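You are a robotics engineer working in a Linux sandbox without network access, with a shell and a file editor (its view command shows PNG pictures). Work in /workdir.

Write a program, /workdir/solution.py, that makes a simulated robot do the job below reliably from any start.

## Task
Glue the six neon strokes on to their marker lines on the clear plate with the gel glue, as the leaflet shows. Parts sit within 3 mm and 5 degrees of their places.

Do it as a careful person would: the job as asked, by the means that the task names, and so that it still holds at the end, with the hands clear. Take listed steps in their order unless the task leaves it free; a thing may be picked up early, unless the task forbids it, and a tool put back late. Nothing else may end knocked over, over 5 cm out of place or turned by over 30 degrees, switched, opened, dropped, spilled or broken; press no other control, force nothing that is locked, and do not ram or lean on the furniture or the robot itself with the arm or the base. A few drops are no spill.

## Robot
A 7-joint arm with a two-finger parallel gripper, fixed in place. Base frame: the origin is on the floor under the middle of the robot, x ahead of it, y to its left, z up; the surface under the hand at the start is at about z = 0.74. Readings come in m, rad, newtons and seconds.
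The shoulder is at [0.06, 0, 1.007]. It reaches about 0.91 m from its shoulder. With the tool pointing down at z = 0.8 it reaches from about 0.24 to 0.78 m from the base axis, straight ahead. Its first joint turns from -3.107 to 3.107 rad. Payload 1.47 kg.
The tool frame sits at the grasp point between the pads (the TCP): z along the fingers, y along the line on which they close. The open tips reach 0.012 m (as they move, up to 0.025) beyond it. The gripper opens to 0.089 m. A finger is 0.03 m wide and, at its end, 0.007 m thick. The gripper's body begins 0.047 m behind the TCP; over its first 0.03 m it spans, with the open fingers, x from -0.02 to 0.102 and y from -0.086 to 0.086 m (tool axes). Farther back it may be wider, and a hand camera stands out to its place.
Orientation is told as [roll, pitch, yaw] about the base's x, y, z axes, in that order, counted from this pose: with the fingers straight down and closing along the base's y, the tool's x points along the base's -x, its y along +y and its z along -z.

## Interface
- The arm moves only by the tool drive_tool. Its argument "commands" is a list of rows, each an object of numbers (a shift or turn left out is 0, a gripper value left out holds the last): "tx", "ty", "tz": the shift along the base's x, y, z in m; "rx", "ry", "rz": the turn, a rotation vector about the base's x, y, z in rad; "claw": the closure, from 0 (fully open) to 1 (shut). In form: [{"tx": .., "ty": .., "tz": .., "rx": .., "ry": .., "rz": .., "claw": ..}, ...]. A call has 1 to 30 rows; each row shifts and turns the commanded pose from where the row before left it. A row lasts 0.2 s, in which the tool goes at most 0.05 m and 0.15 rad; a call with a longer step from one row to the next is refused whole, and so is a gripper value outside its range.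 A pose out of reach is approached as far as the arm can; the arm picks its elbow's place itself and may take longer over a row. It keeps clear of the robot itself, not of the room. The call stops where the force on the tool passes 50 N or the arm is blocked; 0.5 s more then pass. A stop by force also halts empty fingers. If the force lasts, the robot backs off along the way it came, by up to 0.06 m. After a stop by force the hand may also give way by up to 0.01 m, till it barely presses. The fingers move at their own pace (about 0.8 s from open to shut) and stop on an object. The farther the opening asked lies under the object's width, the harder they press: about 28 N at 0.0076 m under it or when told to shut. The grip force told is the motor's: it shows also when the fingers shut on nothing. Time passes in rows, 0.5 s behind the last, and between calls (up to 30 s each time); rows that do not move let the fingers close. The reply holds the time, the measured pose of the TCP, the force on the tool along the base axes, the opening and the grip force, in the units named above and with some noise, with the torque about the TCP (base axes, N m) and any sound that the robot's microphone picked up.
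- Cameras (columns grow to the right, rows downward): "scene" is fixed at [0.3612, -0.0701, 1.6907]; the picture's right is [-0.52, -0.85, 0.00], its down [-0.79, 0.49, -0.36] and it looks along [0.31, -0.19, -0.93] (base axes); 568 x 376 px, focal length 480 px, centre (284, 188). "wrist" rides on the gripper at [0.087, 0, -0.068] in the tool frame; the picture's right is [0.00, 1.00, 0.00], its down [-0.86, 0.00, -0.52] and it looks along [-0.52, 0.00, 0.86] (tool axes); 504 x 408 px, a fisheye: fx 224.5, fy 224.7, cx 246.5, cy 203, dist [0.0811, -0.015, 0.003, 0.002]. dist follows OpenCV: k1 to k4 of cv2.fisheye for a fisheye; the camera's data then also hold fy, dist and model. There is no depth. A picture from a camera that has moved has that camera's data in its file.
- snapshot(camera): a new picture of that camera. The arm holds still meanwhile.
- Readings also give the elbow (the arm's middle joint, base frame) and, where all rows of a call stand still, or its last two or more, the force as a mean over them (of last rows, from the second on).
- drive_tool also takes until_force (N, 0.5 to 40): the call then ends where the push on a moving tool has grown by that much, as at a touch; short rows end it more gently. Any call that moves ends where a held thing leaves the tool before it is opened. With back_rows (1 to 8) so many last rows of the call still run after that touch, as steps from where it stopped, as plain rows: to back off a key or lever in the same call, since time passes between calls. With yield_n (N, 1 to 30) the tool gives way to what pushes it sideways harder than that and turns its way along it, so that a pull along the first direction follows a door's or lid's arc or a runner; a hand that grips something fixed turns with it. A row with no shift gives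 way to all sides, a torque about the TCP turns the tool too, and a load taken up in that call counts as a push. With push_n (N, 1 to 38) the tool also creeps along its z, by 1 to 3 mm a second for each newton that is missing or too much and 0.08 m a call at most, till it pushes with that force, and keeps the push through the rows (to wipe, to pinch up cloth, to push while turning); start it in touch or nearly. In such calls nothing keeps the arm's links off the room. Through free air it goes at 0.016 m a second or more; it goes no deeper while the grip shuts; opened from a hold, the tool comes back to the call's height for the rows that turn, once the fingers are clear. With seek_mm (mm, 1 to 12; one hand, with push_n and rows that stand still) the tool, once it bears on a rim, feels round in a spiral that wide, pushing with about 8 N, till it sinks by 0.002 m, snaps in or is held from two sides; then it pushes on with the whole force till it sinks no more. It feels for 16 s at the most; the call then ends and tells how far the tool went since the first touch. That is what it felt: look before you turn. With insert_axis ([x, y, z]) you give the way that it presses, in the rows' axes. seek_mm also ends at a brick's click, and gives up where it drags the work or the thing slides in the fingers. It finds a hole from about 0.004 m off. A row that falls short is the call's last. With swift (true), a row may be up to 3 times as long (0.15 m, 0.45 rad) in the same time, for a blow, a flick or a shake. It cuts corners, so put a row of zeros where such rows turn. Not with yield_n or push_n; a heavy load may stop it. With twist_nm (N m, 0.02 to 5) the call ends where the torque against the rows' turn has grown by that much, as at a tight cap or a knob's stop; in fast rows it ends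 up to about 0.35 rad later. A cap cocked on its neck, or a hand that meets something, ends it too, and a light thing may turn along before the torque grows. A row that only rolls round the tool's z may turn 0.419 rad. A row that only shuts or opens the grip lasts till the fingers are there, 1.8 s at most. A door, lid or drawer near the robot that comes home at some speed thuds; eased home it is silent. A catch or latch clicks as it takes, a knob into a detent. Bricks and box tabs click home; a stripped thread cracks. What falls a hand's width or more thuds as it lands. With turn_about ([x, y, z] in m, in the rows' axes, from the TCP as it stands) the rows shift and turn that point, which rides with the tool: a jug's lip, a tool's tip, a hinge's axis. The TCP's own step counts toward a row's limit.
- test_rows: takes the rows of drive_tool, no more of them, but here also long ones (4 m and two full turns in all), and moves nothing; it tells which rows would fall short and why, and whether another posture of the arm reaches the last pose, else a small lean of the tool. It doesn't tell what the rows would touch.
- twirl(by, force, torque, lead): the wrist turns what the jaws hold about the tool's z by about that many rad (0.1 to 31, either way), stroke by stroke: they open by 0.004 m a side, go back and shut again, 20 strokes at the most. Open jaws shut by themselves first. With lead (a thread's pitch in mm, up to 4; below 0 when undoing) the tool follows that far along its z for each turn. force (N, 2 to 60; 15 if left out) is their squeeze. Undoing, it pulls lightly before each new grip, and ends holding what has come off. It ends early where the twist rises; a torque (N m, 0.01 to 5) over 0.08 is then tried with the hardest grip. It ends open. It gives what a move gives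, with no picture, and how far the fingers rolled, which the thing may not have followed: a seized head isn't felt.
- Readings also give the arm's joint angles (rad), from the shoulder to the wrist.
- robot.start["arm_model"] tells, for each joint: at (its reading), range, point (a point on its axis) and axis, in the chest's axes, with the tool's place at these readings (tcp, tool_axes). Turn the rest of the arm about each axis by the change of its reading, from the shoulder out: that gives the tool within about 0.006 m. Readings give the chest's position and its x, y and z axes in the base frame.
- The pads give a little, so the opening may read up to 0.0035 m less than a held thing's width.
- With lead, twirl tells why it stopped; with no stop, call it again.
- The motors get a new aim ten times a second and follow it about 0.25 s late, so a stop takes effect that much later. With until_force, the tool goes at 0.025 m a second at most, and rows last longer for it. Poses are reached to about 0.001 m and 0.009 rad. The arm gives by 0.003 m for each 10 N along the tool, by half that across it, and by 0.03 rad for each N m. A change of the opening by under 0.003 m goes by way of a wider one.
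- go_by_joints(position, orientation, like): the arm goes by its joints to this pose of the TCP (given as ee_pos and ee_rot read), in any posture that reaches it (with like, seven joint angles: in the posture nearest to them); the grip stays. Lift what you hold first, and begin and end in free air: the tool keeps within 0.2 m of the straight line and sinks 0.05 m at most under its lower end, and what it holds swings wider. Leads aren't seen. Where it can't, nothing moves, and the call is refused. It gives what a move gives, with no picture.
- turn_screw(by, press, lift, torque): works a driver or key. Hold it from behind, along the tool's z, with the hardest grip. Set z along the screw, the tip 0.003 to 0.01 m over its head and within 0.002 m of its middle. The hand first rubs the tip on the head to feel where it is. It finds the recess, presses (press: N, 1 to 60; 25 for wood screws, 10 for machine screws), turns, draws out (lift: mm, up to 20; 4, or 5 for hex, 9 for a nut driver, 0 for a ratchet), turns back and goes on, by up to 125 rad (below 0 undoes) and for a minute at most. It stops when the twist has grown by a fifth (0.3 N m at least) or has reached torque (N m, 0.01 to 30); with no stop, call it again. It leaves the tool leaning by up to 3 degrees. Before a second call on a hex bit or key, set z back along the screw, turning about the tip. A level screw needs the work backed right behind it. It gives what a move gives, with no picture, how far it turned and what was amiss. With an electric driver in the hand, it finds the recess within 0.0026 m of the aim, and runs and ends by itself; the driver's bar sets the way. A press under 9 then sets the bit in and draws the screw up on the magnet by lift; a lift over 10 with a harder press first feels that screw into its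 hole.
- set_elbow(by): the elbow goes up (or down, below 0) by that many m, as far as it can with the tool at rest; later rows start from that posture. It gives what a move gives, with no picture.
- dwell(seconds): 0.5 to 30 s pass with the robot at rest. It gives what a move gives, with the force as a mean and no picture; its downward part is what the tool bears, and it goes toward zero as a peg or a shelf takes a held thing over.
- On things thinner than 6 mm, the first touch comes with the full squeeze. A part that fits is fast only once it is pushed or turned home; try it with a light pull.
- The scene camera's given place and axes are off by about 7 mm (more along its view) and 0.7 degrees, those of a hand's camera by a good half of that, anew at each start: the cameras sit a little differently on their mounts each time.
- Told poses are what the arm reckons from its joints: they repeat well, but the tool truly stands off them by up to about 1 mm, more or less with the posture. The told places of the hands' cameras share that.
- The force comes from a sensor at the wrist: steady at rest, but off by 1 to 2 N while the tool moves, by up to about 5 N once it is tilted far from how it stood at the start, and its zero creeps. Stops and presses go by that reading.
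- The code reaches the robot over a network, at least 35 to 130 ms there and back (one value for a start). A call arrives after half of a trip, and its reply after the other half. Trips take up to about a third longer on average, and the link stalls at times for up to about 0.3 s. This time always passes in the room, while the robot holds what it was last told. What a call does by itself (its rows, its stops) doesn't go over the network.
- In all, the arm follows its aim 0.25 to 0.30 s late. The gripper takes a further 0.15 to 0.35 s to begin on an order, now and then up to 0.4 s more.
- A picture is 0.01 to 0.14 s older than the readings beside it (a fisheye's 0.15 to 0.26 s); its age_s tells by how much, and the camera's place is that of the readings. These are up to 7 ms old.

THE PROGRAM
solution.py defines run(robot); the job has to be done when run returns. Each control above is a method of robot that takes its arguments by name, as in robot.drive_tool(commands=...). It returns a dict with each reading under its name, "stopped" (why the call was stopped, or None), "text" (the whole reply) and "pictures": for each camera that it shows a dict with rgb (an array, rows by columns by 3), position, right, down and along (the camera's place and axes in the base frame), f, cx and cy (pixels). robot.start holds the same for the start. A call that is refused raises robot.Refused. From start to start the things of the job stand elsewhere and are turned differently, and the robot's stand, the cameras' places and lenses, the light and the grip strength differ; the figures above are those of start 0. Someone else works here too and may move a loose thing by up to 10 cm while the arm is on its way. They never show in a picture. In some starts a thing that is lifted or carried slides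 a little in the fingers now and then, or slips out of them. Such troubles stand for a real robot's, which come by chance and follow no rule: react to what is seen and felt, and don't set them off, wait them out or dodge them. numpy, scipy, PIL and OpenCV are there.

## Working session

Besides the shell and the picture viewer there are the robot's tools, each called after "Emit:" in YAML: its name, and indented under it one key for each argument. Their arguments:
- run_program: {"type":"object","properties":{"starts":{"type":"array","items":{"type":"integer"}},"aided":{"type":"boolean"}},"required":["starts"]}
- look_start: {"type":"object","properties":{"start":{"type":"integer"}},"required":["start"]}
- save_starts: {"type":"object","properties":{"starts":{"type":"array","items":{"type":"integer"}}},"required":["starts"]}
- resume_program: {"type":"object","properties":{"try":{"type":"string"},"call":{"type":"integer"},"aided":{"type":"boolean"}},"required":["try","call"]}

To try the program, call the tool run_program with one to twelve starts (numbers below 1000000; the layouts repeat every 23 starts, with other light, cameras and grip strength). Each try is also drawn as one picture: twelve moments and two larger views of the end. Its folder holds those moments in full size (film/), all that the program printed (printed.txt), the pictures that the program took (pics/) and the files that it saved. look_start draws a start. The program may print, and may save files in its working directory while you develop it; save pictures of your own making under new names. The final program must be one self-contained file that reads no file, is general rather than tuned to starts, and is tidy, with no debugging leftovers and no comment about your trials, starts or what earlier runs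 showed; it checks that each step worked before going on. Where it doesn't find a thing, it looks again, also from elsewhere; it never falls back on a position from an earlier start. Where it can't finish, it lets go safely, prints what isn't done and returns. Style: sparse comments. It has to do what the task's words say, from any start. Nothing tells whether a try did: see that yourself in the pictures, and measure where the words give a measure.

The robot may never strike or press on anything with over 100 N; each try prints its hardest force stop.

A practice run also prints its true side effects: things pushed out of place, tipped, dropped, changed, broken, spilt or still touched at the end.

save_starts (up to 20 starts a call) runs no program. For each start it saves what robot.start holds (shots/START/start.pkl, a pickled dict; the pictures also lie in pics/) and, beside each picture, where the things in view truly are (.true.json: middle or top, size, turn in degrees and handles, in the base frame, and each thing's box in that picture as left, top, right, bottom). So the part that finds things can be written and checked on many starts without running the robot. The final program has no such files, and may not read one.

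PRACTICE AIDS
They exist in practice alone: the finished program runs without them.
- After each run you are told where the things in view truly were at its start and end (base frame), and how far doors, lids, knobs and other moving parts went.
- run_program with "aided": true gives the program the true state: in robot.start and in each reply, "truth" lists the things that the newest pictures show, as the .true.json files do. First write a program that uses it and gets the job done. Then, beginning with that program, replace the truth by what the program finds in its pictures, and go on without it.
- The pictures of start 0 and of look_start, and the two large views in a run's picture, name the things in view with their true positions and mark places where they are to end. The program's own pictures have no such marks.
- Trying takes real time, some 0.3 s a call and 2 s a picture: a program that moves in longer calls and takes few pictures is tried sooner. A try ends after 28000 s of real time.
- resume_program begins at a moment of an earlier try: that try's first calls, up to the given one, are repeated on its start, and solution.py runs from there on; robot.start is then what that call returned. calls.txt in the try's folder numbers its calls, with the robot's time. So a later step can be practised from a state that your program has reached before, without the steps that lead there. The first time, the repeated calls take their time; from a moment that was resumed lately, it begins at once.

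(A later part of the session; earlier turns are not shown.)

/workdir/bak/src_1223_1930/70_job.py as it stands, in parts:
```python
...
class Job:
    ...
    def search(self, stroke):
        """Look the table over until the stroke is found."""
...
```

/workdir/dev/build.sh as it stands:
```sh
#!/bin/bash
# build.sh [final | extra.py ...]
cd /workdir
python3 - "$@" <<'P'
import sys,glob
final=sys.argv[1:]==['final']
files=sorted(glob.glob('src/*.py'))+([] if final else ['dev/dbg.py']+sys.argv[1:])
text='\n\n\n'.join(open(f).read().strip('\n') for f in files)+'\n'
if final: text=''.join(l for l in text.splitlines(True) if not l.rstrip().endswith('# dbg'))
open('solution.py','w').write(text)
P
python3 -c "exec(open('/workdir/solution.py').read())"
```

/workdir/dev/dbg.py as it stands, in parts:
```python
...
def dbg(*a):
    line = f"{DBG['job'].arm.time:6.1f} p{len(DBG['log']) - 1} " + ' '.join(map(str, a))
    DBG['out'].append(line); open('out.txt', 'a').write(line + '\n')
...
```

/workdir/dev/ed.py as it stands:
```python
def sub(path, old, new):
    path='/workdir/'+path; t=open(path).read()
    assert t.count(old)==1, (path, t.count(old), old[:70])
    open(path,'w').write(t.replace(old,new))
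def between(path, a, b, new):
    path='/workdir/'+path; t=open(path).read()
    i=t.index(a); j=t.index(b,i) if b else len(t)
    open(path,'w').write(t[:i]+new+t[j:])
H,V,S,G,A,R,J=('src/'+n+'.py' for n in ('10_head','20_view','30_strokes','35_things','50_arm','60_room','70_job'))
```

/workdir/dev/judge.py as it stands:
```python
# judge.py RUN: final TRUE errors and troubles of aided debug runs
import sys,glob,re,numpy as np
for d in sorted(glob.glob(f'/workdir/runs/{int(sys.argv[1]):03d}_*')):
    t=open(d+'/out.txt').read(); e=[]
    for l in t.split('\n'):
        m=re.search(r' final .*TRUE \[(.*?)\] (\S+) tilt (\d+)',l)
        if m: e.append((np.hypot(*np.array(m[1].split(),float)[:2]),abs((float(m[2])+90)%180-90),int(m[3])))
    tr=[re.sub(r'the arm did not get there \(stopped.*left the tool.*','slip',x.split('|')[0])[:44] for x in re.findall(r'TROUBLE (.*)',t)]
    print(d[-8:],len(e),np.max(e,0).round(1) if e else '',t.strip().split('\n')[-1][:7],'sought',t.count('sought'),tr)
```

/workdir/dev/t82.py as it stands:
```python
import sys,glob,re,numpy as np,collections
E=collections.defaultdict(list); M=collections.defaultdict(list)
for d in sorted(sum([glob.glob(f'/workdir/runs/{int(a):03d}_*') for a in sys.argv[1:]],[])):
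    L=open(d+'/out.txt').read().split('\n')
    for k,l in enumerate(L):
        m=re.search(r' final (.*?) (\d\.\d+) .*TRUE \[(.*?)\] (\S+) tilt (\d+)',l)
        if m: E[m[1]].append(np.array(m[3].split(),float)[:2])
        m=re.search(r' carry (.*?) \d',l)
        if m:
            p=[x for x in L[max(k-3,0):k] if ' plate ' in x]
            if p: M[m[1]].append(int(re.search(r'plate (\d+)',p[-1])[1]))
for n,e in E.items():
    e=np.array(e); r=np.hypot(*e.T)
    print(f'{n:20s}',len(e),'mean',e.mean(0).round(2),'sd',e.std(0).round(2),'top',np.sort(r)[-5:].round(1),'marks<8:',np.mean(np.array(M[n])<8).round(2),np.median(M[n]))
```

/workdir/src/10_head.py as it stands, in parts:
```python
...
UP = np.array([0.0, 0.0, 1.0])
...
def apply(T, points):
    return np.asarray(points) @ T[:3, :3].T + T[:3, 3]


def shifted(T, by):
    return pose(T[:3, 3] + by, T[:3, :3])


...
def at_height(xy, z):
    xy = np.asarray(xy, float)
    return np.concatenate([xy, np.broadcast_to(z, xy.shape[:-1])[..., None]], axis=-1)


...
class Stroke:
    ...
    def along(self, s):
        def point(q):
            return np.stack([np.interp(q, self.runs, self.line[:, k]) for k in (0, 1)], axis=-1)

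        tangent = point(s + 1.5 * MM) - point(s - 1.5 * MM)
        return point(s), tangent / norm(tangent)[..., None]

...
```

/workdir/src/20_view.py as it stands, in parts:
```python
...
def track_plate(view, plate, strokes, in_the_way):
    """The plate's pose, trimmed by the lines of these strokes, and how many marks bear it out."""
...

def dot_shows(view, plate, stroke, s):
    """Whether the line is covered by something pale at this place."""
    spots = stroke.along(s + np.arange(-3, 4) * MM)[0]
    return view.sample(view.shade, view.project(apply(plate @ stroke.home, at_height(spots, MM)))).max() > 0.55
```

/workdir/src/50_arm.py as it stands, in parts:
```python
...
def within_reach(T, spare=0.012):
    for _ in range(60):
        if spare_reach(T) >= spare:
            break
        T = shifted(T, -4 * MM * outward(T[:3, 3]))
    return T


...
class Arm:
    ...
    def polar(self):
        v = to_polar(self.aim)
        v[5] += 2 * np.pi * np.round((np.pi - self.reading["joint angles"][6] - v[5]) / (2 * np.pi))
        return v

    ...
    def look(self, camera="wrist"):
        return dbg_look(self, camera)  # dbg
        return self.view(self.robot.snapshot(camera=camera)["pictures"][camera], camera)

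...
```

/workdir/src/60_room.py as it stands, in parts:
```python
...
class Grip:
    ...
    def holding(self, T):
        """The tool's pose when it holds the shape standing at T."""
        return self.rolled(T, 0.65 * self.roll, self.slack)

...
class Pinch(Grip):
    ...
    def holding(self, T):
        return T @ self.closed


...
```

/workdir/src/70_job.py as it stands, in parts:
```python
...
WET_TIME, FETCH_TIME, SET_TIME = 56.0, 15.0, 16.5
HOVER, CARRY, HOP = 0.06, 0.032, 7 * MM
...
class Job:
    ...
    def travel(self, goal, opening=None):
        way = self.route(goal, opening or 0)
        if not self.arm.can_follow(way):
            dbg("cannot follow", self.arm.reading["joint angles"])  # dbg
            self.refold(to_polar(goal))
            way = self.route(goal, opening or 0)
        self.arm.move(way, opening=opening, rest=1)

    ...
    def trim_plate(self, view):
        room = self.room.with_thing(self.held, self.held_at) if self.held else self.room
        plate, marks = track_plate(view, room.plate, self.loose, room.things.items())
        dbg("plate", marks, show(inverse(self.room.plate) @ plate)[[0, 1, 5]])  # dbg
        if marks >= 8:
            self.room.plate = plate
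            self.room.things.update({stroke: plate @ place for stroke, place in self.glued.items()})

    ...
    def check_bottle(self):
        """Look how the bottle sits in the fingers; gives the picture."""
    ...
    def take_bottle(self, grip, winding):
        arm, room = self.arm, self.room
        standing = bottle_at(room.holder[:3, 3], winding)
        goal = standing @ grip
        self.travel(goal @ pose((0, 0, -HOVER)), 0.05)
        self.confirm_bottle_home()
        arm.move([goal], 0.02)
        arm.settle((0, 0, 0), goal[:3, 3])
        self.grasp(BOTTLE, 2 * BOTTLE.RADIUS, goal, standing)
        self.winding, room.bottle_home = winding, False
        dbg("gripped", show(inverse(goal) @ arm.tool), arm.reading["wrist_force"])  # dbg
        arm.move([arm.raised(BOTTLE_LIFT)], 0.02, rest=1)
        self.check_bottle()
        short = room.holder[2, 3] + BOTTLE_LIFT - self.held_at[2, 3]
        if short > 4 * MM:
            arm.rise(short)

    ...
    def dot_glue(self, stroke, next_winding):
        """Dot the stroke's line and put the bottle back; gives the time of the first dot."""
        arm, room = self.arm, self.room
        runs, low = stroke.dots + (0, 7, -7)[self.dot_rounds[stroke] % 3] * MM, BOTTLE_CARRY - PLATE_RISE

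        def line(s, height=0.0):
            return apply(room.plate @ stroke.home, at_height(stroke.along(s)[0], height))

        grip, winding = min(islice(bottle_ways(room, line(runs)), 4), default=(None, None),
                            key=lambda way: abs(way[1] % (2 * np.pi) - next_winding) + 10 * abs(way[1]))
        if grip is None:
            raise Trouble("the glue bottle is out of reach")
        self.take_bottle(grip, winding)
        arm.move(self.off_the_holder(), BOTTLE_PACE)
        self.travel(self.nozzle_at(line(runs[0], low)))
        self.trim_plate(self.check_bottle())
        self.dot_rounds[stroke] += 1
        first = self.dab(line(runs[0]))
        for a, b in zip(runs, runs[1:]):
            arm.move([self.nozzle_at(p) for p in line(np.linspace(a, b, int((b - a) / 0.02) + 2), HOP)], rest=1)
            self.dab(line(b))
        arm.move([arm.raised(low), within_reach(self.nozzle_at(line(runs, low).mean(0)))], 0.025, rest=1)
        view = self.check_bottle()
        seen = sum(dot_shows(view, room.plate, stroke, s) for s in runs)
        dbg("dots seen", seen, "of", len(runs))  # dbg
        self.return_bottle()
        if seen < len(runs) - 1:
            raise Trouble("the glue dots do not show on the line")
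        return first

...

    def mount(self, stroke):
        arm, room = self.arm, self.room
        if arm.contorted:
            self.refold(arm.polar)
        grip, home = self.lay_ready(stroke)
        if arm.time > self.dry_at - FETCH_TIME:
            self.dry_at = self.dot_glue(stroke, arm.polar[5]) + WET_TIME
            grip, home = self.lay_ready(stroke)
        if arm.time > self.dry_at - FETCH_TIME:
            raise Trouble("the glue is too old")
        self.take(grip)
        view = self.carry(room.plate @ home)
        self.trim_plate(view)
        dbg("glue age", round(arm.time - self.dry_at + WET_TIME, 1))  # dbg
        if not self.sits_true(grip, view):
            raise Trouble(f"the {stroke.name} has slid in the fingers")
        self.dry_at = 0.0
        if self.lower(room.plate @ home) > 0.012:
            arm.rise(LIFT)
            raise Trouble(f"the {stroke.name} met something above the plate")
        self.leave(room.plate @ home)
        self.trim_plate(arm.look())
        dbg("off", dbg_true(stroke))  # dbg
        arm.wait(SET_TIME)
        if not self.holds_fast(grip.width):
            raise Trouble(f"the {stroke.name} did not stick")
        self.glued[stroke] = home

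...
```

View /tmp/a.png

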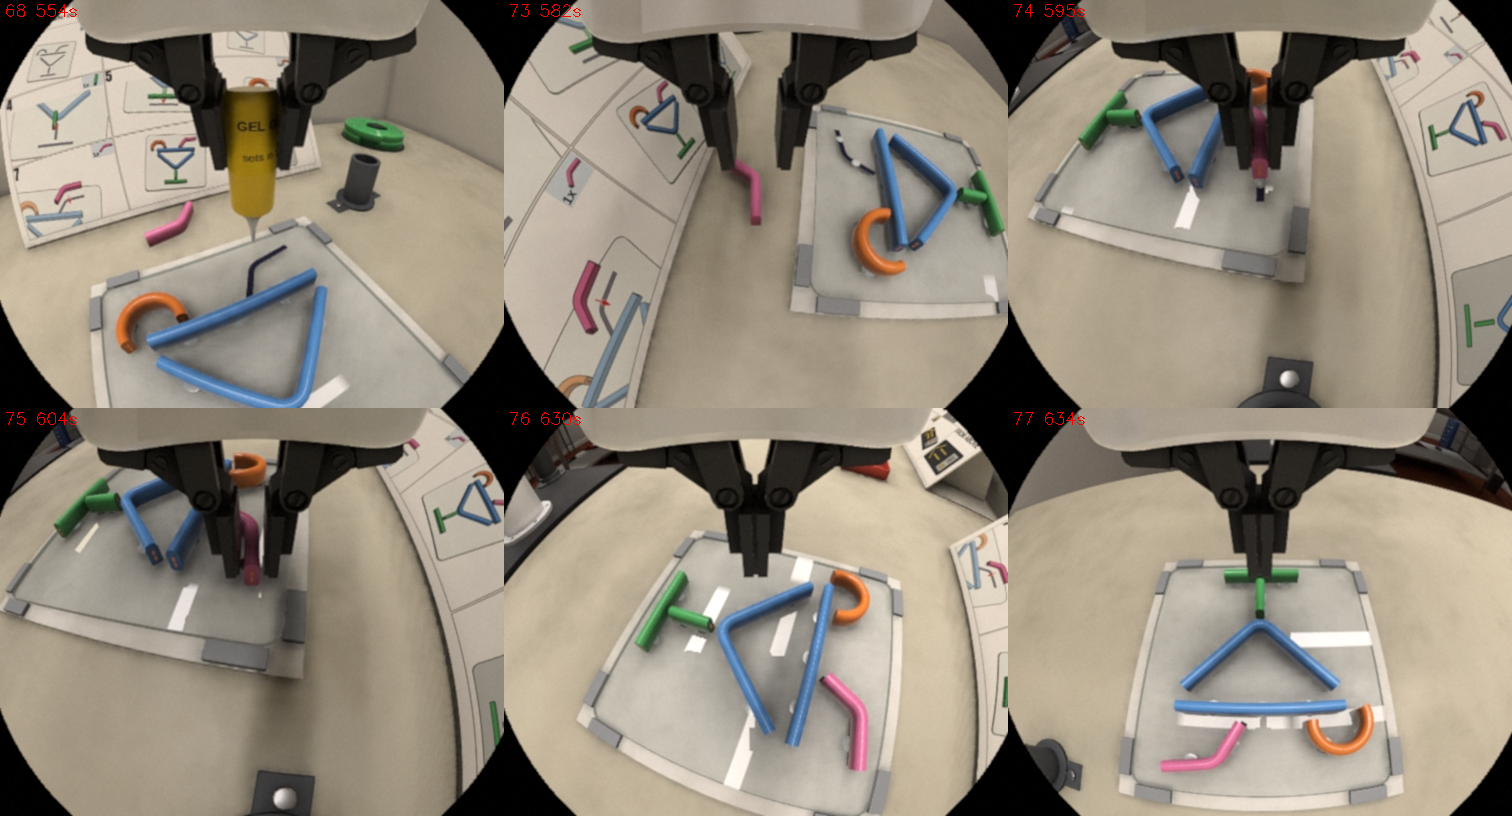

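```bash
cd /workdir; python3 - <<'P'
exec(open('/workdir/dev/ed.py').read())
sub(J,'''        self.trim_plate(self.check_bottle())
        self.dot_rounds[stroke] += 1
''','''        plate, _ = track_plate(self.check_bottle(), plate, self.loose, room.things.items())
        self.dot_rounds[stroke] += 1
''')
sub(J,'''        arm, room = self.arm, self.room
        runs, low = stroke.dots''','''        arm, room, plate = self.arm, self.room, self.room.plate
        runs, low = stroke.dots''')
sub(J,'return apply(room.plate @ stroke.home, at_height(stroke.along(s)[0], height))','return apply(plate @ stroke.home, at_height(stroke.along(s)[0], height))')
sub(J,'dot_shows(view, room.plate, stroke, s)','dot_shows(view, plate, stroke, s)')
sub(J,'''    def mount(self, stroke):
''','''    def sight_line(self, grip, home):
        """See the line from where the stroke will be stood on it, so that the camera's errors cancel."""
        self.travel(within_reach(shifted(grip.holding(self.room.plate @ home), HOVER * UP)), grip.spread)
        self.trim_plate(self.arm.look())

    def mount(self, stroke):
''')
sub(J,'''            self.dry_at = self.dot_glue(stroke, arm.polar[5]) + WET_TIME
''','''            winding = arm.polar[5]
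            self.sight_line(grip, home)
            self.dry_at = self.dot_glue(stroke, winding) + WET_TIME
''')
sub(J,'''        self.trim_plate(view)
        dbg("glue age"''','''        before = room.plate @ home  # dbg
        self.trim_plate(view)
        dbg("retrim", (room.plate @ home - before)[:2, 3] * 1000)  # dbg
        dbg("glue age"''')
P
dev/build.sh; grep -n "def dbg_true" -A14 dev/dbg.py
```

```text
29:def dbg_true(stroke):
30-    t, p = DBG['truth'].get(TN[stroke.name]), DBG['truth'].get('marked clear plate')
31-    if not t or not p: return ''
32-    k = stroke.skin([0.0])[:, :2]; c = apply(flat_pose(*p['centre'], np.radians(p['yaw'])) @ stroke.home, np.r_[(k.min(0) + k.max(0)) / 2, .01])
33-    return f"TRUE {((t['centre'] - c) * 1000).round(1)} {t['yaw'] - p['yaw']} tilt {t['tilt']}"
```

Emit:
run_program:
  starts: [188,193,194,195,196,197,198,199,200,201,202,203]
  aided: true

```text
start 188: the program ran to its end; ended at 838 s after 550 calls; force stops 0; side effects: none; picture: runs/057_start188/film.png
truly, at the start (base frame, m): blue neon vee middle [0.64, 0.157, 0.748], turned -96.0 degrees; long blue neon stroke middle [0.408, 0.112, 0.748], turned -98.0 degrees; short green neon stroke middle [0.431, -0.224, 0.748], turned 68.0 degrees; long green neon stroke middle [0.405, -0.057, 0.748], turned 64.0 degrees; orange neon curl middle [0.723, 0.171, 0.748], turned -25.0 degrees; pink neon hook middle [0.736, -0.055, 0.748], turned 91.0 degrees; marked clear plate middle [0.57, -0.08, 0.745], turned -90.0 degrees; gel glue bottle middle [0.685, -0.275, 0.8], turned -90.0 degrees
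truly, at the end (base frame, m): blue neon vee middle [0.569, -0.08, 0.756], turned -90.0 degrees; long blue neon stroke middle [0.61, -0.08, 0.755], turned 90.0 degrees; short green neon stroke middle [0.516, -0.079, 0.755], turned 90.0 degrees; long green neon stroke middle [0.487, -0.08, 0.755], turned 90.0 degrees; orange neon curl middle [0.63, -0.022, 0.755], turned -91.0 degrees; pink neon hook middle [0.639, -0.118, 0.755], turned -90.0 degrees; marked clear plate middle [0.57, -0.08, 0.745], turned -90.0 degrees; gel glue bottle middle [0.686, -0.275, 0.8], turned -88.0 degrees; cocktail sign leaflet middle [0.869, -0.08, 0.873], turned -90.0 degrees
the fingers did not close on the long blue stroke; trying again

start 193: the program ran to its end; ended at 730 s after 452 calls; force stops 0; side effects: none; picture: runs/057_start193/film.png
truly, at the start (base frame, m): blue neon vee middle [0.563, 0.334, 0.748], turned 89.0 degrees; long blue neon stroke middle [0.399, 0.377, 0.748], turned 7.0 degrees; short green neon stroke middle [0.724, -0.066, 0.748], turned 67.0 degrees; long green neon stroke middle [0.599, -0.184, 0.748], turned 43.0 degrees; orange neon curl middle [0.38, 0.223, 0.748], turned 33.0 degrees; pink neon hook middle [0.428, -0.171, 0.748], turned -81.0 degrees; gel glue bottle middle [0.685, -0.125, 0.8], turned -90.0 degrees; marked clear plate middle [0.57, 0.07, 0.745], turned -90.0 degrees
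truly, at the end (base frame, m): blue neon vee middle [0.568, 0.07, 0.755], turned -90.0 degrees; long blue neon stroke middle [0.61, 0.07, 0.756], turned -90.0 degrees; short green neon stroke middle [0.514, 0.07, 0.755], turned -90.0 degrees; long green neon stroke middle [0.487, 0.071, 0.755], turned 90.0 degrees; orange neon curl middle [0.629, 0.127, 0.755], turned -90.0 degrees; pink neon hook middle [0.638, 0.032, 0.755], turned -90.0 degrees; marked clear plate middle [0.57, 0.07, 0.745], turned -90.0 degrees; gel glue bottle middle [0.686, -0.125, 0.8], turned -91.0 degrees; cocktail sign leaflet middle [0.869, 0.07, 0.873], turned -90.0 degrees
the fingers did not close on the long green stroke; trying again

start 194: the program ran to its end; ended at 965 s after 659 calls; force stops 0; side effects: none; picture: runs/057_start194/film.png
truly, at the start (base frame, m): blue neon vee middle [0.495, 0.079, 0.748], turned 55.0 degrees; long blue neon stroke middle [0.392, -0.088, 0.748], turned -56.0 degrees; short green neon stroke middle [0.391, -0.333, 0.748], turned -38.0 degrees; long green neon stroke middle [0.533, -0.514, 0.748], turned -11.0 degrees; orange neon curl middle [0.64, 0.051, 0.748], turned -132.0 degrees; pink neon hook middle [0.581, -0.388, 0.748], turned 47.0 degrees; marked clear plate middle [0.57, -0.18, 0.745], turned -90.0 degrees
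truly, at the end (base frame, m): blue neon vee middle [0.568, -0.18, 0.756], turned -90.0 degrees; long blue neon stroke middle [0.61, -0.18, 0.755], turned -90.0 degrees; short green neon stroke middle [0.514, -0.18, 0.755], turned -90.0 degrees; long green neon stroke middle [0.487, -0.178, 0.756], turned 90.0 degrees; orange neon curl middle [0.629, -0.122, 0.755], turned -90.0 degrees; pink neon hook middle [0.638, -0.215, 0.756], turned -90.0 degrees; marked clear plate middle [0.569, -0.179, 0.745], turned -90.0 degrees; gel glue bottle middle [0.685, -0.376, 0.8], turned -95.0 degrees; cocktail sign leaflet middle [0.825, -0.192, 0.873], turned -87.0 degrees
the arm did not get there (stopped in row 3: the held thing left the tool; the commanded pose is now the measured one); trying again
the arm did not get there (stopped in row 17: the held thing left the tool; the commanded pose is now the measured one); trying again

start 195: the program ran to its end; ended at 768 s after 504 calls; force stops 0; side effects: none; picture: runs/057_start195/film.png
truly, at the start (base frame, m): blue neon vee middle [0.623, 0.076, 0.748], turned 177.0 degrees; long blue neon stroke middle [0.391, -0.084, 0.748], turned 133.0 degrees; short green neon stroke middle [0.565, -0.36, 0.748], turned 75.0 degrees; long green neon stroke middle [0.462, -0.282, 0.748], turned 33.0 degrees; orange neon curl middle [0.751, 0.152, 0.748], turned 84.0 degrees; pink neon hook middle [0.654, -0.275, 0.748], turned -178.0 degrees; marked clear plate middle [0.62, -0.13, 0.745], turned -90.0 degrees; new module middle [0.57, 0.325, 0.749], turned -84.0 degrees; scrap tray middle [0.695, 0.285, 0.752], turned -90.0 degrees
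truly, at the end (base frame, m): blue neon vee middle [0.619, -0.13, 0.755], turned -90.0 degrees; long blue neon stroke middle [0.661, -0.13, 0.755], turned 90.0 degrees; short green neon stroke middle [0.566, -0.13, 0.755], turned 90.0 degrees; long green neon stroke middle [0.538, -0.129, 0.755], turned 90.0 degrees; orange neon curl middle [0.68, -0.072, 0.755], turned -90.0 degrees; pink neon hook middle [0.689, -0.168, 0.757], turned -90.0 degrees; marked clear plate middle [0.621, -0.13, 0.745], turned -90.0 degrees; gel glue bottle middle [0.736, -0.324, 0.8], turned -90.0 degrees; cocktail sign leaflet middle [0.873, -0.212, 0.873], turned -89.0 degrees
the orange curl has slid in the fingers; trying again

start 196: the program ran to its end; ended at 1253 s after 834 calls; force stops 0; side effects: none; picture: runs/057_start196/film.png
truly, at the start (base frame, m): blue neon vee middle [0.683, 0.136, 0.748], turned 75.0 degrees; long blue neon stroke middle [0.461, -0.125, 0.748], turned -56.0 degrees; short green neon stroke middle [0.463, -0.198, 0.748], turned -91.0 degrees; long green neon stroke middle [0.681, -0.431, 0.748], turned -176.0 degrees; orange neon curl middle [0.497, 0.078, 0.748], turned 51.0 degrees; pink neon hook middle [0.591, -0.409, 0.748], turned -142.0 degrees; new module middle [0.62, 0.325, 0.749], turned -84.0 degrees
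truly, at the end (base frame, m): blue neon vee middle [0.668, -0.129, 0.755], turned -90.0 degrees; long blue neon stroke middle [0.711, -0.13, 0.755], turned -90.0 degrees; short green neon stroke middle [0.616, -0.13, 0.755], turned -90.0 degrees; long green neon stroke middle [0.588, -0.131, 0.755], turned -89.0 degrees; orange neon curl middle [0.73, -0.071, 0.755], turned -90.0 degrees; pink neon hook middle [0.738, -0.166, 0.756], turned -90.0 degrees; marked clear plate middle [0.67, -0.13, 0.745], turned -90.0 degrees; gel glue bottle middle [0.786, -0.326, 0.8], turned 76.0 degrees
the arm did not get there (stopped in row 2: the held thing left the tool; the commanded pose is now the measured one); trying again
the arm did not get there (stopped in row 24: the held thing left the tool; the commanded pose is now the measured one); trying again
the glue is too old; trying again
the arm did not get there (stopped in row 19: the held thing left the tool; the commanded pose is now the measured one); trying again

start 197: the program ran to its end; ended at 947 s after 632 calls; force stops 0; side effects: none; picture: runs/057_start197/film.png
truly, at the start (base frame, m): blue neon vee middle [0.502, 0.131, 0.748], turned -166.0 degrees; long blue neon stroke middle [0.334, -0.067, 0.748], turned 22.0 degrees; short green neon stroke middle [0.727, -0.283, 0.748], turned -148.0 degrees; long green neon stroke middle [0.499, -0.398, 0.748], turned 27.0 degrees; orange neon curl middle [0.59, -0.015, 0.748], turned -38.0 degrees; pink neon hook middle [0.371, -0.22, 0.748], turned -85.0 degrees; marked clear plate middle [0.57, -0.18, 0.745], turned -90.0 degrees; gel glue bottle middle [0.685, -0.375, 0.8], turned -90.0 degrees; new module middle [0.52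, 0.275, 0.749], turned -84.0 degrees
truly, at the end (base frame, m): blue neon vee middle [0.568, -0.18, 0.755], turned -90.0 degrees; long blue neon stroke middle [0.609, -0.181, 0.755], turned 90.0 degrees; short green neon stroke middle [0.516, -0.18, 0.755], turned -90.0 degrees; long green neon stroke middle [0.486, -0.18, 0.755], turned 90.0 degrees; orange neon curl middle [0.63, -0.122, 0.755], turned -90.0 degrees; pink neon hook middle [0.638, -0.218, 0.755], turned -90.0 degrees; marked clear plate middle [0.57, -0.18, 0.745], turned -90.0 degrees; gel glue bottle middle [0.686, -0.376, 0.8], turned -77.0 degrees; cocktail sign leaflet middle [0.869, -0.18, 0.873], turned -90.0 degrees
the arm did not get there (stopped in row 12: the held thing left the tool; the commanded pose is now the measured one); trying again
the arm did not get there (stopped in row 3: the held thing left the tool; the commanded pose is now the measured one); trying again

start 198: the program ran to its end; ended at 1638 s after 1166 calls; force stops 0; side effects: none; picture: runs/057_start198/film.png
truly, at the start (base frame, m): blue neon vee middle [0.407, 0.291, 0.748], turned 88.0 degrees; long blue neon stroke middle [0.398, 0.042, 0.748], turned 82.0 degrees; short green neon stroke middle [0.707, -0.201, 0.748], turned -97.0 degrees; long green neon stroke middle [0.365, -0.069, 0.748], turned -159.0 degrees; orange neon curl middle [0.626, 0.303, 0.748], turned -160.0 degrees; pink neon hook middle [0.473, -0.101, 0.748], turned -157.0 degrees; marked clear plate middle [0.57, 0.07, 0.745], turned -90.0 degrees; new module middle [0.52, 0.525, 0.749], turned -84.0 degrees; scrap tray middle [0.645, 0.485, 0.752], turned -90.0 degrees; cocktail sign leaflet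 middle [0.839, 0.055, 0.873], turned -95.0 degrees; gel glue bottle middle [0.685, -0.125, 0.8], turned -90.0 degrees
truly, at the end (base frame, m): blue neon vee middle [0.568, 0.071, 0.755], turned -90.0 degrees; long blue neon stroke middle [0.61, 0.069, 0.756], turned 90.0 degrees; short green neon stroke middle [0.514, 0.07, 0.755], turned 90.0 degrees; long green neon stroke middle [0.487, 0.069, 0.755], turned -90.0 degrees; orange neon curl middle [0.63, 0.127, 0.755], turned -90.0 degrees; pink neon hook middle [0.638, 0.032, 0.755], turned -90.0 degrees; marked clear plate middle [0.57, 0.07, 0.745], turned -90.0 degrees; gel glue bottle middle [0.685, -0.125, 0.8], turned -3.0 degrees; cocktail sign leaflet middle [0.839, 0.055, 0.873], turned -95.0 degrees
the arm did not get there (stopped in row 9: the held thing left the tool; the commanded pose is now the measured one); trying again
the arm did not get there (stopped in row 23: the held thing left the tool; the commanded pose is now the measured one); trying again
the blue vee has slid in the fingers; trying again
the arm did not get there (stopped in row 11: the held thing left the tool; the commanded pose is now the measured one); trying again
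the arm did not get there (stopped in row 13: the held thing left the tool; the commanded pose is now the measured one); trying again
the arm did not get there (stopped in row 8: the held thing left the tool; the commanded pose is now the measured one); trying again
the arm did not get there (stopped in row 7: the held thing left the tool; the commanded pose is now the measured one); trying again
the arm did not get there (stopped in row 10: the held thing left the tool; the commanded pose is now the measured one); trying again

start 199: the program ran to its end; ended at 1038 s after 738 calls; force stops 0; side effects: none; picture: runs/057_start199/film.png
truly, at the start (base frame, m): blue neon vee middle [0.58, 0.011, 0.748], turned -151.0 degrees; long blue neon stroke middle [0.472, -0.031, 0.748], turned 89.0 degrees; short green neon stroke middle [0.387, -0.46, 0.748], turned 60.0 degrees; long green neon stroke middle [0.423, -0.327, 0.748], turned -54.0 degrees; orange neon curl middle [0.71, -0.058, 0.748], turned -55.0 degrees; pink neon hook middle [0.589, -0.488, 0.748], turned 115.0 degrees; new module middle [0.52, 0.225, 0.749], turned -84.0 degrees; scrap tray middle [0.645, 0.185, 0.752], turned -90.0 degrees; arrow sign board middle [0.57, 0.415, 0.763], turned -90.0 degrees
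truly, at the end (base frame, m): blue neon vee middle [0.569, -0.229, 0.755], turned -90.0 degrees; long blue neon stroke middle [0.611, -0.23, 0.755], turned 90.0 degrees; short green neon stroke middle [0.517, -0.23, 0.755], turned -90.0 degrees; long green neon stroke middle [0.488, -0.231, 0.755], turned -90.0 degrees; orange neon curl middle [0.63, -0.173, 0.755], turned -91.0 degrees; pink neon hook middle [0.638, -0.268, 0.755], turned -90.0 degrees; marked clear plate middle [0.57, -0.23, 0.745], turned -90.0 degrees; gel glue bottle middle [0.684, -0.426, 0.8], turned -97.0 degrees; cocktail sign leaflet middle [0.867, -0.239, 0.873], turned -89.0 degrees
the arm did not get there (stopped in row 16: the held thing left the tool; the commanded pose is now the measured one); trying again
the arm did not get there (stopped in row 11: the held thing left the tool; the commanded pose is now the measured one); trying again
the arm did not get there (stopped in row 8: the held thing left the tool; the commanded pose is now the measured one); trying again

start 200: the program ran to its end; ended at 894 s after 607 calls; force stops 0; side effects: none; picture: runs/057_start200/film.png
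truly, at the start (base frame, m): blue neon vee middle [0.736, 0.151, 0.748], turned -158.0 degrees; long blue neon stroke middle [0.454, 0.142, 0.748], turned -1.0 degrees; short green neon stroke middle [0.439, -0.168, 0.748], turned -162.0 degrees; long green neon stroke middle [0.412, 0.006, 0.748], turned 150.0 degrees; orange neon curl middle [0.778, 0.044, 0.748], turned 73.0 degrees; pink neon hook middle [0.634, -0.392, 0.748], turned -124.0 degrees; new module middle [0.57, 0.375, 0.749], turned -84.0 degrees; scrap tray middle [0.695, 0.335, 0.752], turned -90.0 degrees; marked clear plate middle [0.62, -0.08, 0.745], turned -90.0 degrees
truly, at the end (base frame, m): blue neon vee middle [0.617, -0.08, 0.756], turned -90.0 degrees; long blue neon stroke middle [0.66, -0.081, 0.755], turned -90.0 degrees; short green neon stroke middle [0.565, -0.079, 0.755], turned -90.0 degrees; long green neon stroke middle [0.537, -0.08, 0.755], turned 90.0 degrees; orange neon curl middle [0.679, -0.022, 0.755], turned -90.0 degrees; pink neon hook middle [0.688, -0.119, 0.755], turned -90.0 degrees; marked clear plate middle [0.62, -0.08, 0.745], turned -90.0 degrees; gel glue bottle middle [0.736, -0.274, 0.8], turned 132.0 degrees; cocktail sign leaflet middle [0.919, -0.08, 0.873], turned -90.0 degrees
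the arm did not get there (stopped in row 9: the held thing left the tool; the commanded pose is now the measured one); trying again
the arm did not get there (stopped in row 2: the held thing left the tool; the commanded pose is now the measured one); trying again
the arm did not get there (stopped in row 21: the held thing left the tool; the commanded pose is now the measured one); trying again

start 201: the program ran to its end; ended at 711 s after 471 calls; force stops 0; side effects: none; picture: runs/057_start201/film.png
truly, at the start (base frame, m): blue neon vee middle [0.531, 0.087, 0.748], turned 92.0 degrees; long blue neon stroke middle [0.398, 0.098, 0.748], turned 3.0 degrees; short green neon stroke middle [0.403, -0.115, 0.748], turned -160.0 degrees; long green neon stroke middle [0.722, -0.206, 0.748], turned -28.0 degrees; orange neon curl middle [0.726, 0.131, 0.748], turned 142.0 degrees; pink neon hook middle [0.573, -0.341, 0.748], turned 19.0 degrees; new module middle [0.52, 0.325, 0.749], turned -84.0 degrees; marked clear plate middle [0.57, -0.13, 0.745], turned -90.0 degrees; scrap tray middle [0.645, 0.285, 0.752], turned -90.0 degrees
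truly, at the end (base frame, m): blue neon vee middle [0.568, -0.13, 0.756], turned -90.0 degrees; long blue neon stroke middle [0.61, -0.13, 0.755], turned -90.0 degrees; short green neon stroke middle [0.515, -0.13, 0.755], turned -90.0 degrees; long green neon stroke middle [0.487, -0.131, 0.755], turned -90.0 degrees; orange neon curl middle [0.63, -0.072, 0.755], turned -90.0 degrees; pink neon hook middle [0.638, -0.168, 0.755], turned -90.0 degrees; marked clear plate middle [0.57, -0.13, 0.745], turned -90.0 degrees; gel glue bottle middle [0.685, -0.324, 0.8], turned -90.0 degrees; cocktail sign leaflet middle [0.869, -0.13, 0.873], turned -90.0 degrees

start 202: the program ran to its end; ended at 676 s after 423 calls; force stops 0; side effects: none; picture: runs/057_start202/film.png
truly, at the start (base frame, m): blue neon vee middle [0.65, 0.049, 0.748], turned -108.0 degrees; long blue neon stroke middle [0.469, 0.044, 0.748], turned -118.0 degrees; short green neon stroke middle [0.589, -0.379, 0.748], turned 125.0 degrees; long green neon stroke middle [0.474, -0.384, 0.748], turned -85.0 degrees; orange neon curl middle [0.755, -0.013, 0.748], turned 118.0 degrees; pink neon hook middle [0.666, -0.448, 0.748], turned 122.0 degrees; new module middle [0.57, 0.275, 0.749], turned -84.0 degrees; scrap tray middle [0.695, 0.235, 0.752], turned -90.0 degrees; marked clear plate middle [0.62, -0.18, 0.745], turned -90.0 degrees
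truly, at the end (base frame, m): blue neon vee middle [0.618, -0.181, 0.755], turned -90.0 degrees; long blue neon stroke middle [0.66, -0.18, 0.755], turned -90.0 degrees; short green neon stroke middle [0.564, -0.18, 0.755], turned 90.0 degrees; long green neon stroke middle [0.536, -0.179, 0.755], turned -90.0 degrees; orange neon curl middle [0.68, -0.123, 0.755], turned -90.0 degrees; pink neon hook middle [0.688, -0.217, 0.755], turned -90.0 degrees; marked clear plate middle [0.62, -0.18, 0.745], turned -90.0 degrees; gel glue bottle middle [0.735, -0.376, 0.8], turned -90.0 degrees

start 203: the program ran to its end; ended at 652 s after 425 calls; force stops 0; side effects: none; picture: runs/057_start203/film.png
truly, at the start (base frame, m): blue neon vee middle [0.596, 0.108, 0.748], turned 22.0 degrees; long blue neon stroke middle [0.311, -0.08, 0.748], turned 101.0 degrees; short green neon stroke middle [0.561, -0.32, 0.748], turned 170.0 degrees; long green neon stroke middle [0.335, -0.286, 0.748], turned -49.0 degrees; orange neon curl middle [0.754, 0.116, 0.748], turned 170.0 degrees; pink neon hook middle [0.732, -0.111, 0.748], turned -95.0 degrees; new module middle [0.52, 0.325, 0.749], turned -84.0 degrees; marked clear plate middle [0.57, -0.13, 0.745], turned -90.0 degrees
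truly, at the end (base frame, m): blue neon vee middle [0.569, -0.13, 0.755], turned -90.0 degrees; long blue neon stroke middle [0.61, -0.13, 0.756], turned 90.0 degrees; short green neon stroke middle [0.515, -0.13, 0.755], turned -90.0 degrees; long green neon stroke middle [0.488, -0.131, 0.755], turned -90.0 degrees; orange neon curl middle [0.63, -0.072, 0.755], turned -90.0 degrees; pink neon hook middle [0.639, -0.167, 0.755], turned -90.0 degrees; marked clear plate middle [0.57, -0.13, 0.745], turned -90.0 degrees; gel glue bottle middle [0.685, -0.325, 0.8], turned -90.0 degrees; cocktail sign leaflet middle [0.871, -0.163, 0.873], turned -90.0 degrees
```

```bash
cd /workdir; python3 dev/judge.py 57 | cut -c1-150; python3 dev/t82.py 57; cat > dev/t83.py <<'P'
import sys,glob,re,numpy as np,collections
E=collections.defaultdict(list)
for d in sorted(sum([glob.glob(f'/workdir/runs/{int(a):03d}_*') for a in sys.argv[1:]],[])):
    L=open(d+'/out.txt').read().split('\n'); R={}
    for k,l in enumerate(L):
        m=re.search(r'==== (.*)',l)
        if m: cur=m[1]
        m=re.search(r'retrim \[(.*?)\]',l)
        if m: R[cur]=np.array(m[1].split(),float)
        m=re.search(r' final (.*?) (\d\.\d+) .*TRUE \[(.*?)\] (\S+) tilt (\d+)',l)
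        if m: E[m[1]].append(np.r_[np.array(m[3].split(),float)[:2],R[m[1]]])
for n,e in E.items():
    e=np.array(e); print(f'{n:20s} rms used',np.sqrt((e[:,:2]**2).mean()).round(2),'sighted only',np.sqrt(((e[:,:2]-e[:,2:])**2).mean()).round(2),'retrim rms',np.sqrt((e[:,2:]**2).mean()).round(2),'max',np.abs(e[:,2:]).max().round(1))
P
python3 dev/t83.py 57; grep -B8 -A3 "did not close" runs/057_start188/out.txt runs/057_start193/out.txt | cut -d- -f2- | cut -c1-170
```

```text
start188 6 [1.4 1.  1. ]  835.0  sought 0 ['the fingers did not close on the long blue s']
start193 6 [1.1 0.  0. ]  726.7  sought 0 ['the fingers did not close on the long green ']
start194 6 [1.9 0.  3. ]  961.5  sought 1 ['slip', 'slip']
start195 6 [1. 0. 4.]  764.0  sought 1 ['the orange curl has slid in the fingers ']
start196 6 [1.6 1.  0. ] 1248.2  sought 2 ['slip', 'slip', 'the glue is too old ', 'slip']
start197 6 [1.4 0.  1. ]  943.4  sought 0 ['slip', 'slip']
start198 6 [1.2 0.  1. ] 1634.6  sought 0 ['slip', 'slip', 'the blue vee has slid in the fingers ', 'slip', 'slip', 'slip', 'slip', 'slip']
start199 6 [2. 1. 1.] 1034.4  sought 0 ['slip', 'slip', 'slip']
start200 6 [1.4 0.  0. ]  889.7  sought 1 ['slip', 'slip', 'slip']
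start201 6 [1. 0. 0.]  708.0  sought 0 []
start202 6 [1.4 0.  1. ]  671.9  sought 0 []
start203 6 [1.4 0.  1. ]  647.9  sought 0 []
blue vee             12 mean [0.25 0.08] sd [0.6  0.64] top [1.  1.  1.  1.4 1.4] marks<8: 0.0 73.0
long blue stroke     12 mean [ 0.17 -0.33] sd [0.55 0.47] top [1.  1.  1.  1.4 1.4] marks<8: 0.0 35.0
short green stroke   12 mean [0.17 0.08] sd [0.9  0.49] top [1.  1.  1.  1.4 2. ] marks<8: 0.0 23.5
long green stroke    12 mean [ 0.17 -0.08] sd [0.69 0.86] top [1.4 1.4 1.4 1.4 1.4] marks<8: 0.08 10.5
orange curl          12 mean [ 0.35 -0.33] sd [0.43 0.62] top [1.2 1.2 1.2 1.2 1.2] marks<8: 0.0 25.0
pink hook            12 mean [0.25 0.02] sd [0.43 0.86] top [1.1 1.2 1.4 1.6 1.9] marks<8: 0.67 3.0
blue vee             rms used 0.65 sighted only 0.65 retrim rms 0.41 max 1.1
long blue stroke     rms used 0.58 sighted only 0.6 retrim rms 0.48 max 1.0
short green stroke   rms used 0.74 sighted only 0.94 retrim rms 0.44 max 1.2
long green stroke    rms used 0.79 sighted only 0.81 retrim rms 0.4 max 1.3
orange curl          rms used 0.64 sighted only 0.86 retrim rms 0.45 max 1.5
pink hook            rms used 0.7 sighted only 0.68 retrim rms 0.25 max 0.8
 188.7 p27 hold glue bottle 0.93 [-0.  -0.2  0.2 -0.4 -0.   0. ] 0.026 old err [0.4 0.  0.4] tilt 0 new err [0.4 0.1 0.6] tilt 0
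 188.7 p27 dots seen 3 of 3
 188.7 p27 route 0 0 11
 192.0 p28 hold glue bottle 0.92 [-0.  -0.7  0.3 -0.7  0.   0. ] 0.026 old err [ 0.4 -0.7 -0.3] tilt 0 new err [ 0.4 -0.7 -0.1] tilt 0
 194.0 p29 hold glue bottle 0.95 [-0.  -0.3  0.4 -0.4  0.   0. ] 0.026 old err [-0.2 -0.8 -0.1] tilt 0 new err [-0.1 -0.7  0.3] tilt 0
 199.6 p29 returned [ 0.5 -0.   0.1] [0.1, -0.2, 0.5]
 202.1 p30 holder 0.94 [ 0.3 -0.4] err [ 0.3 -0.5  0.3] tilt 0
 206.2 p31 over long blue stroke 0.99 [0.4 0.3 0.1] err [ 0.4 -0.9 -0.2] 0 tilt 0 cost 0.0
2.793] chest position: [-0.0001, -0.0001, 1.007] chest axes: [[1.0, 0.0, 0.0], [0.0, 1.0, 0.0], [0.0, 0.0, 1.0]]
 224.3 p34 over long blue stroke 0.0 [0. 0. 0.] err [52.4 -7.9  3.8] 1 tilt 90 cost 0.0
 239.2 p39 made out long blue stroke 0.97 Fallen [356.  118.6 744.4   2.7  -3.   81.1] 4
 257.2 p43 made out long blue stroke 0.98 Fallen [355.9 118.7 740.9  -0.3   0.3  80.7] 0
-
 439.7 p53 hold glue bottle 0.96 [-0.  -0.2  0.9 -0.1 -0.   0. ] 0.0255 old err [-1.1 -0.4 -0.4] tilt 0 new err [-1.1 -0.5  0.4] tilt 0
 439.7 p53 dots seen 2 of 2
 439.7 p53 route 0 0 15
 443.9 p54 hold glue bottle 0.95 [ 0.  -0.3  0.8 -0.3  0.   0. ] 0.0255 old err [-0.8 -0.   0.4] tilt 0 new err [-0.7 -0.   1.2] tilt 0
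 446.0 p55 hold glue bottle 0.94 [ 0.  -0.4  0.8 -0.3  0.   0. ] 0.0255 old err [-1.1  0.2 -0. ] tilt 0 new err [-1.1  0.1  0.8] tilt 0
 452.6 p55 returned [-0.3  0.3  0. ] [0.2, -0.2, 0.5]
 455.2 p56 holder 0.86 [0.9 0.6] err [-0.9 -0.8  0.5] tilt 0
 459.0 p57 over long green stroke 0.98 [ 0.2 -0.3 -0.1] err [ 0.1  0.5 -0. ] 0 tilt 0 cost 0.25
0.017, 1.2089] joints allow a turn about the tool's z of: [1.571, -5.76] chest position: [0.0001, 0.0001, 1.0068] chest axes: [[1.0, 0.0, 0.0], [0.0, 1.0, 0.0], [0.0, 0.0
 469.0 p60 over long green stroke 0.0 [0. 0. 0.] err [-2.9 85.5 -0. ] -5 tilt 0 cost 0.25
 471.5 p61 over long green stroke 0.97 [ 0.1 -0.1 -0.1] err [-0.1 -0.2 -0. ] -1 tilt 0 cost 0.25
 476.2 p61 took [-0.1  0.1  0.2  0.2 -0.3  0. ] [0.3, -0.9, 0.7]
```

```bash
cd /workdir; grep -h " final " runs/0{41,42,45,49,53,54,55,56,57}_*/out.txt | sed -E 's/.* final (.*) [01]\.[0-9]+ \[.*tilt ([0-9]+).*/\1 \2/' | awk '$NF>=2' | sort | uniq -c; grep -l -E " final .* tilt [3-9]" runs/0{41,42,45,49,53,54,55,56,57}_*/out.txt; for s in 195 194; do grep -E "over pink|took|carry pink|down|off |pull|final pink" runs/057_start$s/out.txt | tail -9 | cut -c1-170; done
```

```text
      1 blue vee 2
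      2 long green stroke 2
      4 orange curl 2
      1 orange curl 3
      2 pink hook 3
      1 pink hook 4
      1 short green stroke 2
runs/042_start124/out.txt
runs/053_start131/out.txt
runs/057_start194/out.txt
runs/057_start195/out.txt
 652.5 p84 over pink hook 0.98 [ 0.8 -0.1  0.1] err [-0.7  0.1 -0.1] -0 tilt 0 cost 0.0
 710.0 p93 over pink hook 0.98 [-0.4  0.1  0.3] err [-0.3  0.1 -0.1] 0 tilt 0 cost 0.0
 714.3 p93 took [-0.3 -0.4  0.1  0.3 -0.2  0.2] [-0.2, -0.1, 0.3]
 719.9 p94 carry pink hook 0 0.008 err [ 0.2 -0.5  1.9] 0 tilt 4
 726.0 p94 down [ 0.7  0.3  3.4 -0.3 -0.3  0.1] [0.5, 0.1, -0.3] 7.5
 727.4 p95 off TRUE [1.  0.6 2. ] 0.0 tilt 4
 747.0 p95 pull 0.2 [-0.5, 0.0, -0.3] 0.008
 748.6 p95 pull -0.9 [0.3, -0.3, -0.4] 0.008
 764.0 p98 final pink hook 0.86 [0.66 0.55] TRUE [ 0.  -0.4  2. ] 0.0 tilt 4
 861.2 p120 over pink hook 0.92 [ 1.5  0.8 -0.5] err [ 1.2 -0.6  0.4] -0 tilt 0 cost 0.0
 911.4 p129 over pink hook 0.95 [-0.5 -0.8  1.1] err [ 0.3 -0.7  0.4] 1 tilt 0 cost 0.0
 916.4 p129 took [-0.6 -0.1 -0.2 -0.1 -0.   0.4] [-0.1, 0.3, -0.4]
 922.1 p130 carry pink hook 0 0.008 err [ 0.1 -0.5  0.6] 0 tilt 0
 927.9 p130 down [-0.   0.3  2.1 -0.1  0.2 -0.1] [-1.6, 0.8, 3.7] 4.3
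 929.5 p131 off TRUE [0.  2.6 1. ] 0.0 tilt 3
 948.8 p131 pull -0.1 [-0.4, 0.5, 1.7] 0.008
 949.6 p131 pull -0.1 [-0.6, 0.4, 2.4] 0.008
 961.5 p134 final pink hook 0.9 [0.55 0.17] TRUE [1.  1.6 1. ] 0.0 tilt 3
```

```bash
cd /workdir; awk '$0 ~ /7(1[89]|2[0-8])\.[0-9]/' runs/057_start195/calls.txt | cut -c1-260 | tail -12; grep -n "SAGGED\|SWUNG\|CREPT\|ROLLED\|TIPPED\|ON_LEVEL" src/30_strokes.py | head
```

```text
477 718.8 s drive_tool
478 719.9 s dwell
479 719.9 s snapshot
480 720.7 s drive_tool
481 721.9 s drive_tool
482 723.3 s drive_tool
483 724.1 s drive_tool
484 726.0 s drive_tool
485 727.4 s drive_tool
486 727.4 s snapshot
81:ON_LEVEL = (0.02, 0.02, 0, 0, 0, 0.5)
83:CREPT = (5 * MM, 0.3 * MM, 0, 0, 0, 0.05)
84:SAGGED = (0.1 * MM, 0.4 * MM, 0.01, 0.004, 0, 0.01)
85:ROLLED = (0.01, 0.4 * MM, 0.01, 0.004, 0, 0.01)
86:SWUNG = (1 * MM, 0.4 * MM, 0.01, 0.004, 0.1, 0)
87:TIPPED = (2 * MM, 1 * MM, 0.01, 0.2, 0.1, 0)
99:        T = fit(shape, [outline], flat_pose(*middle, z, shape.rough_yaw(points - middle)), ON_LEVEL)
```

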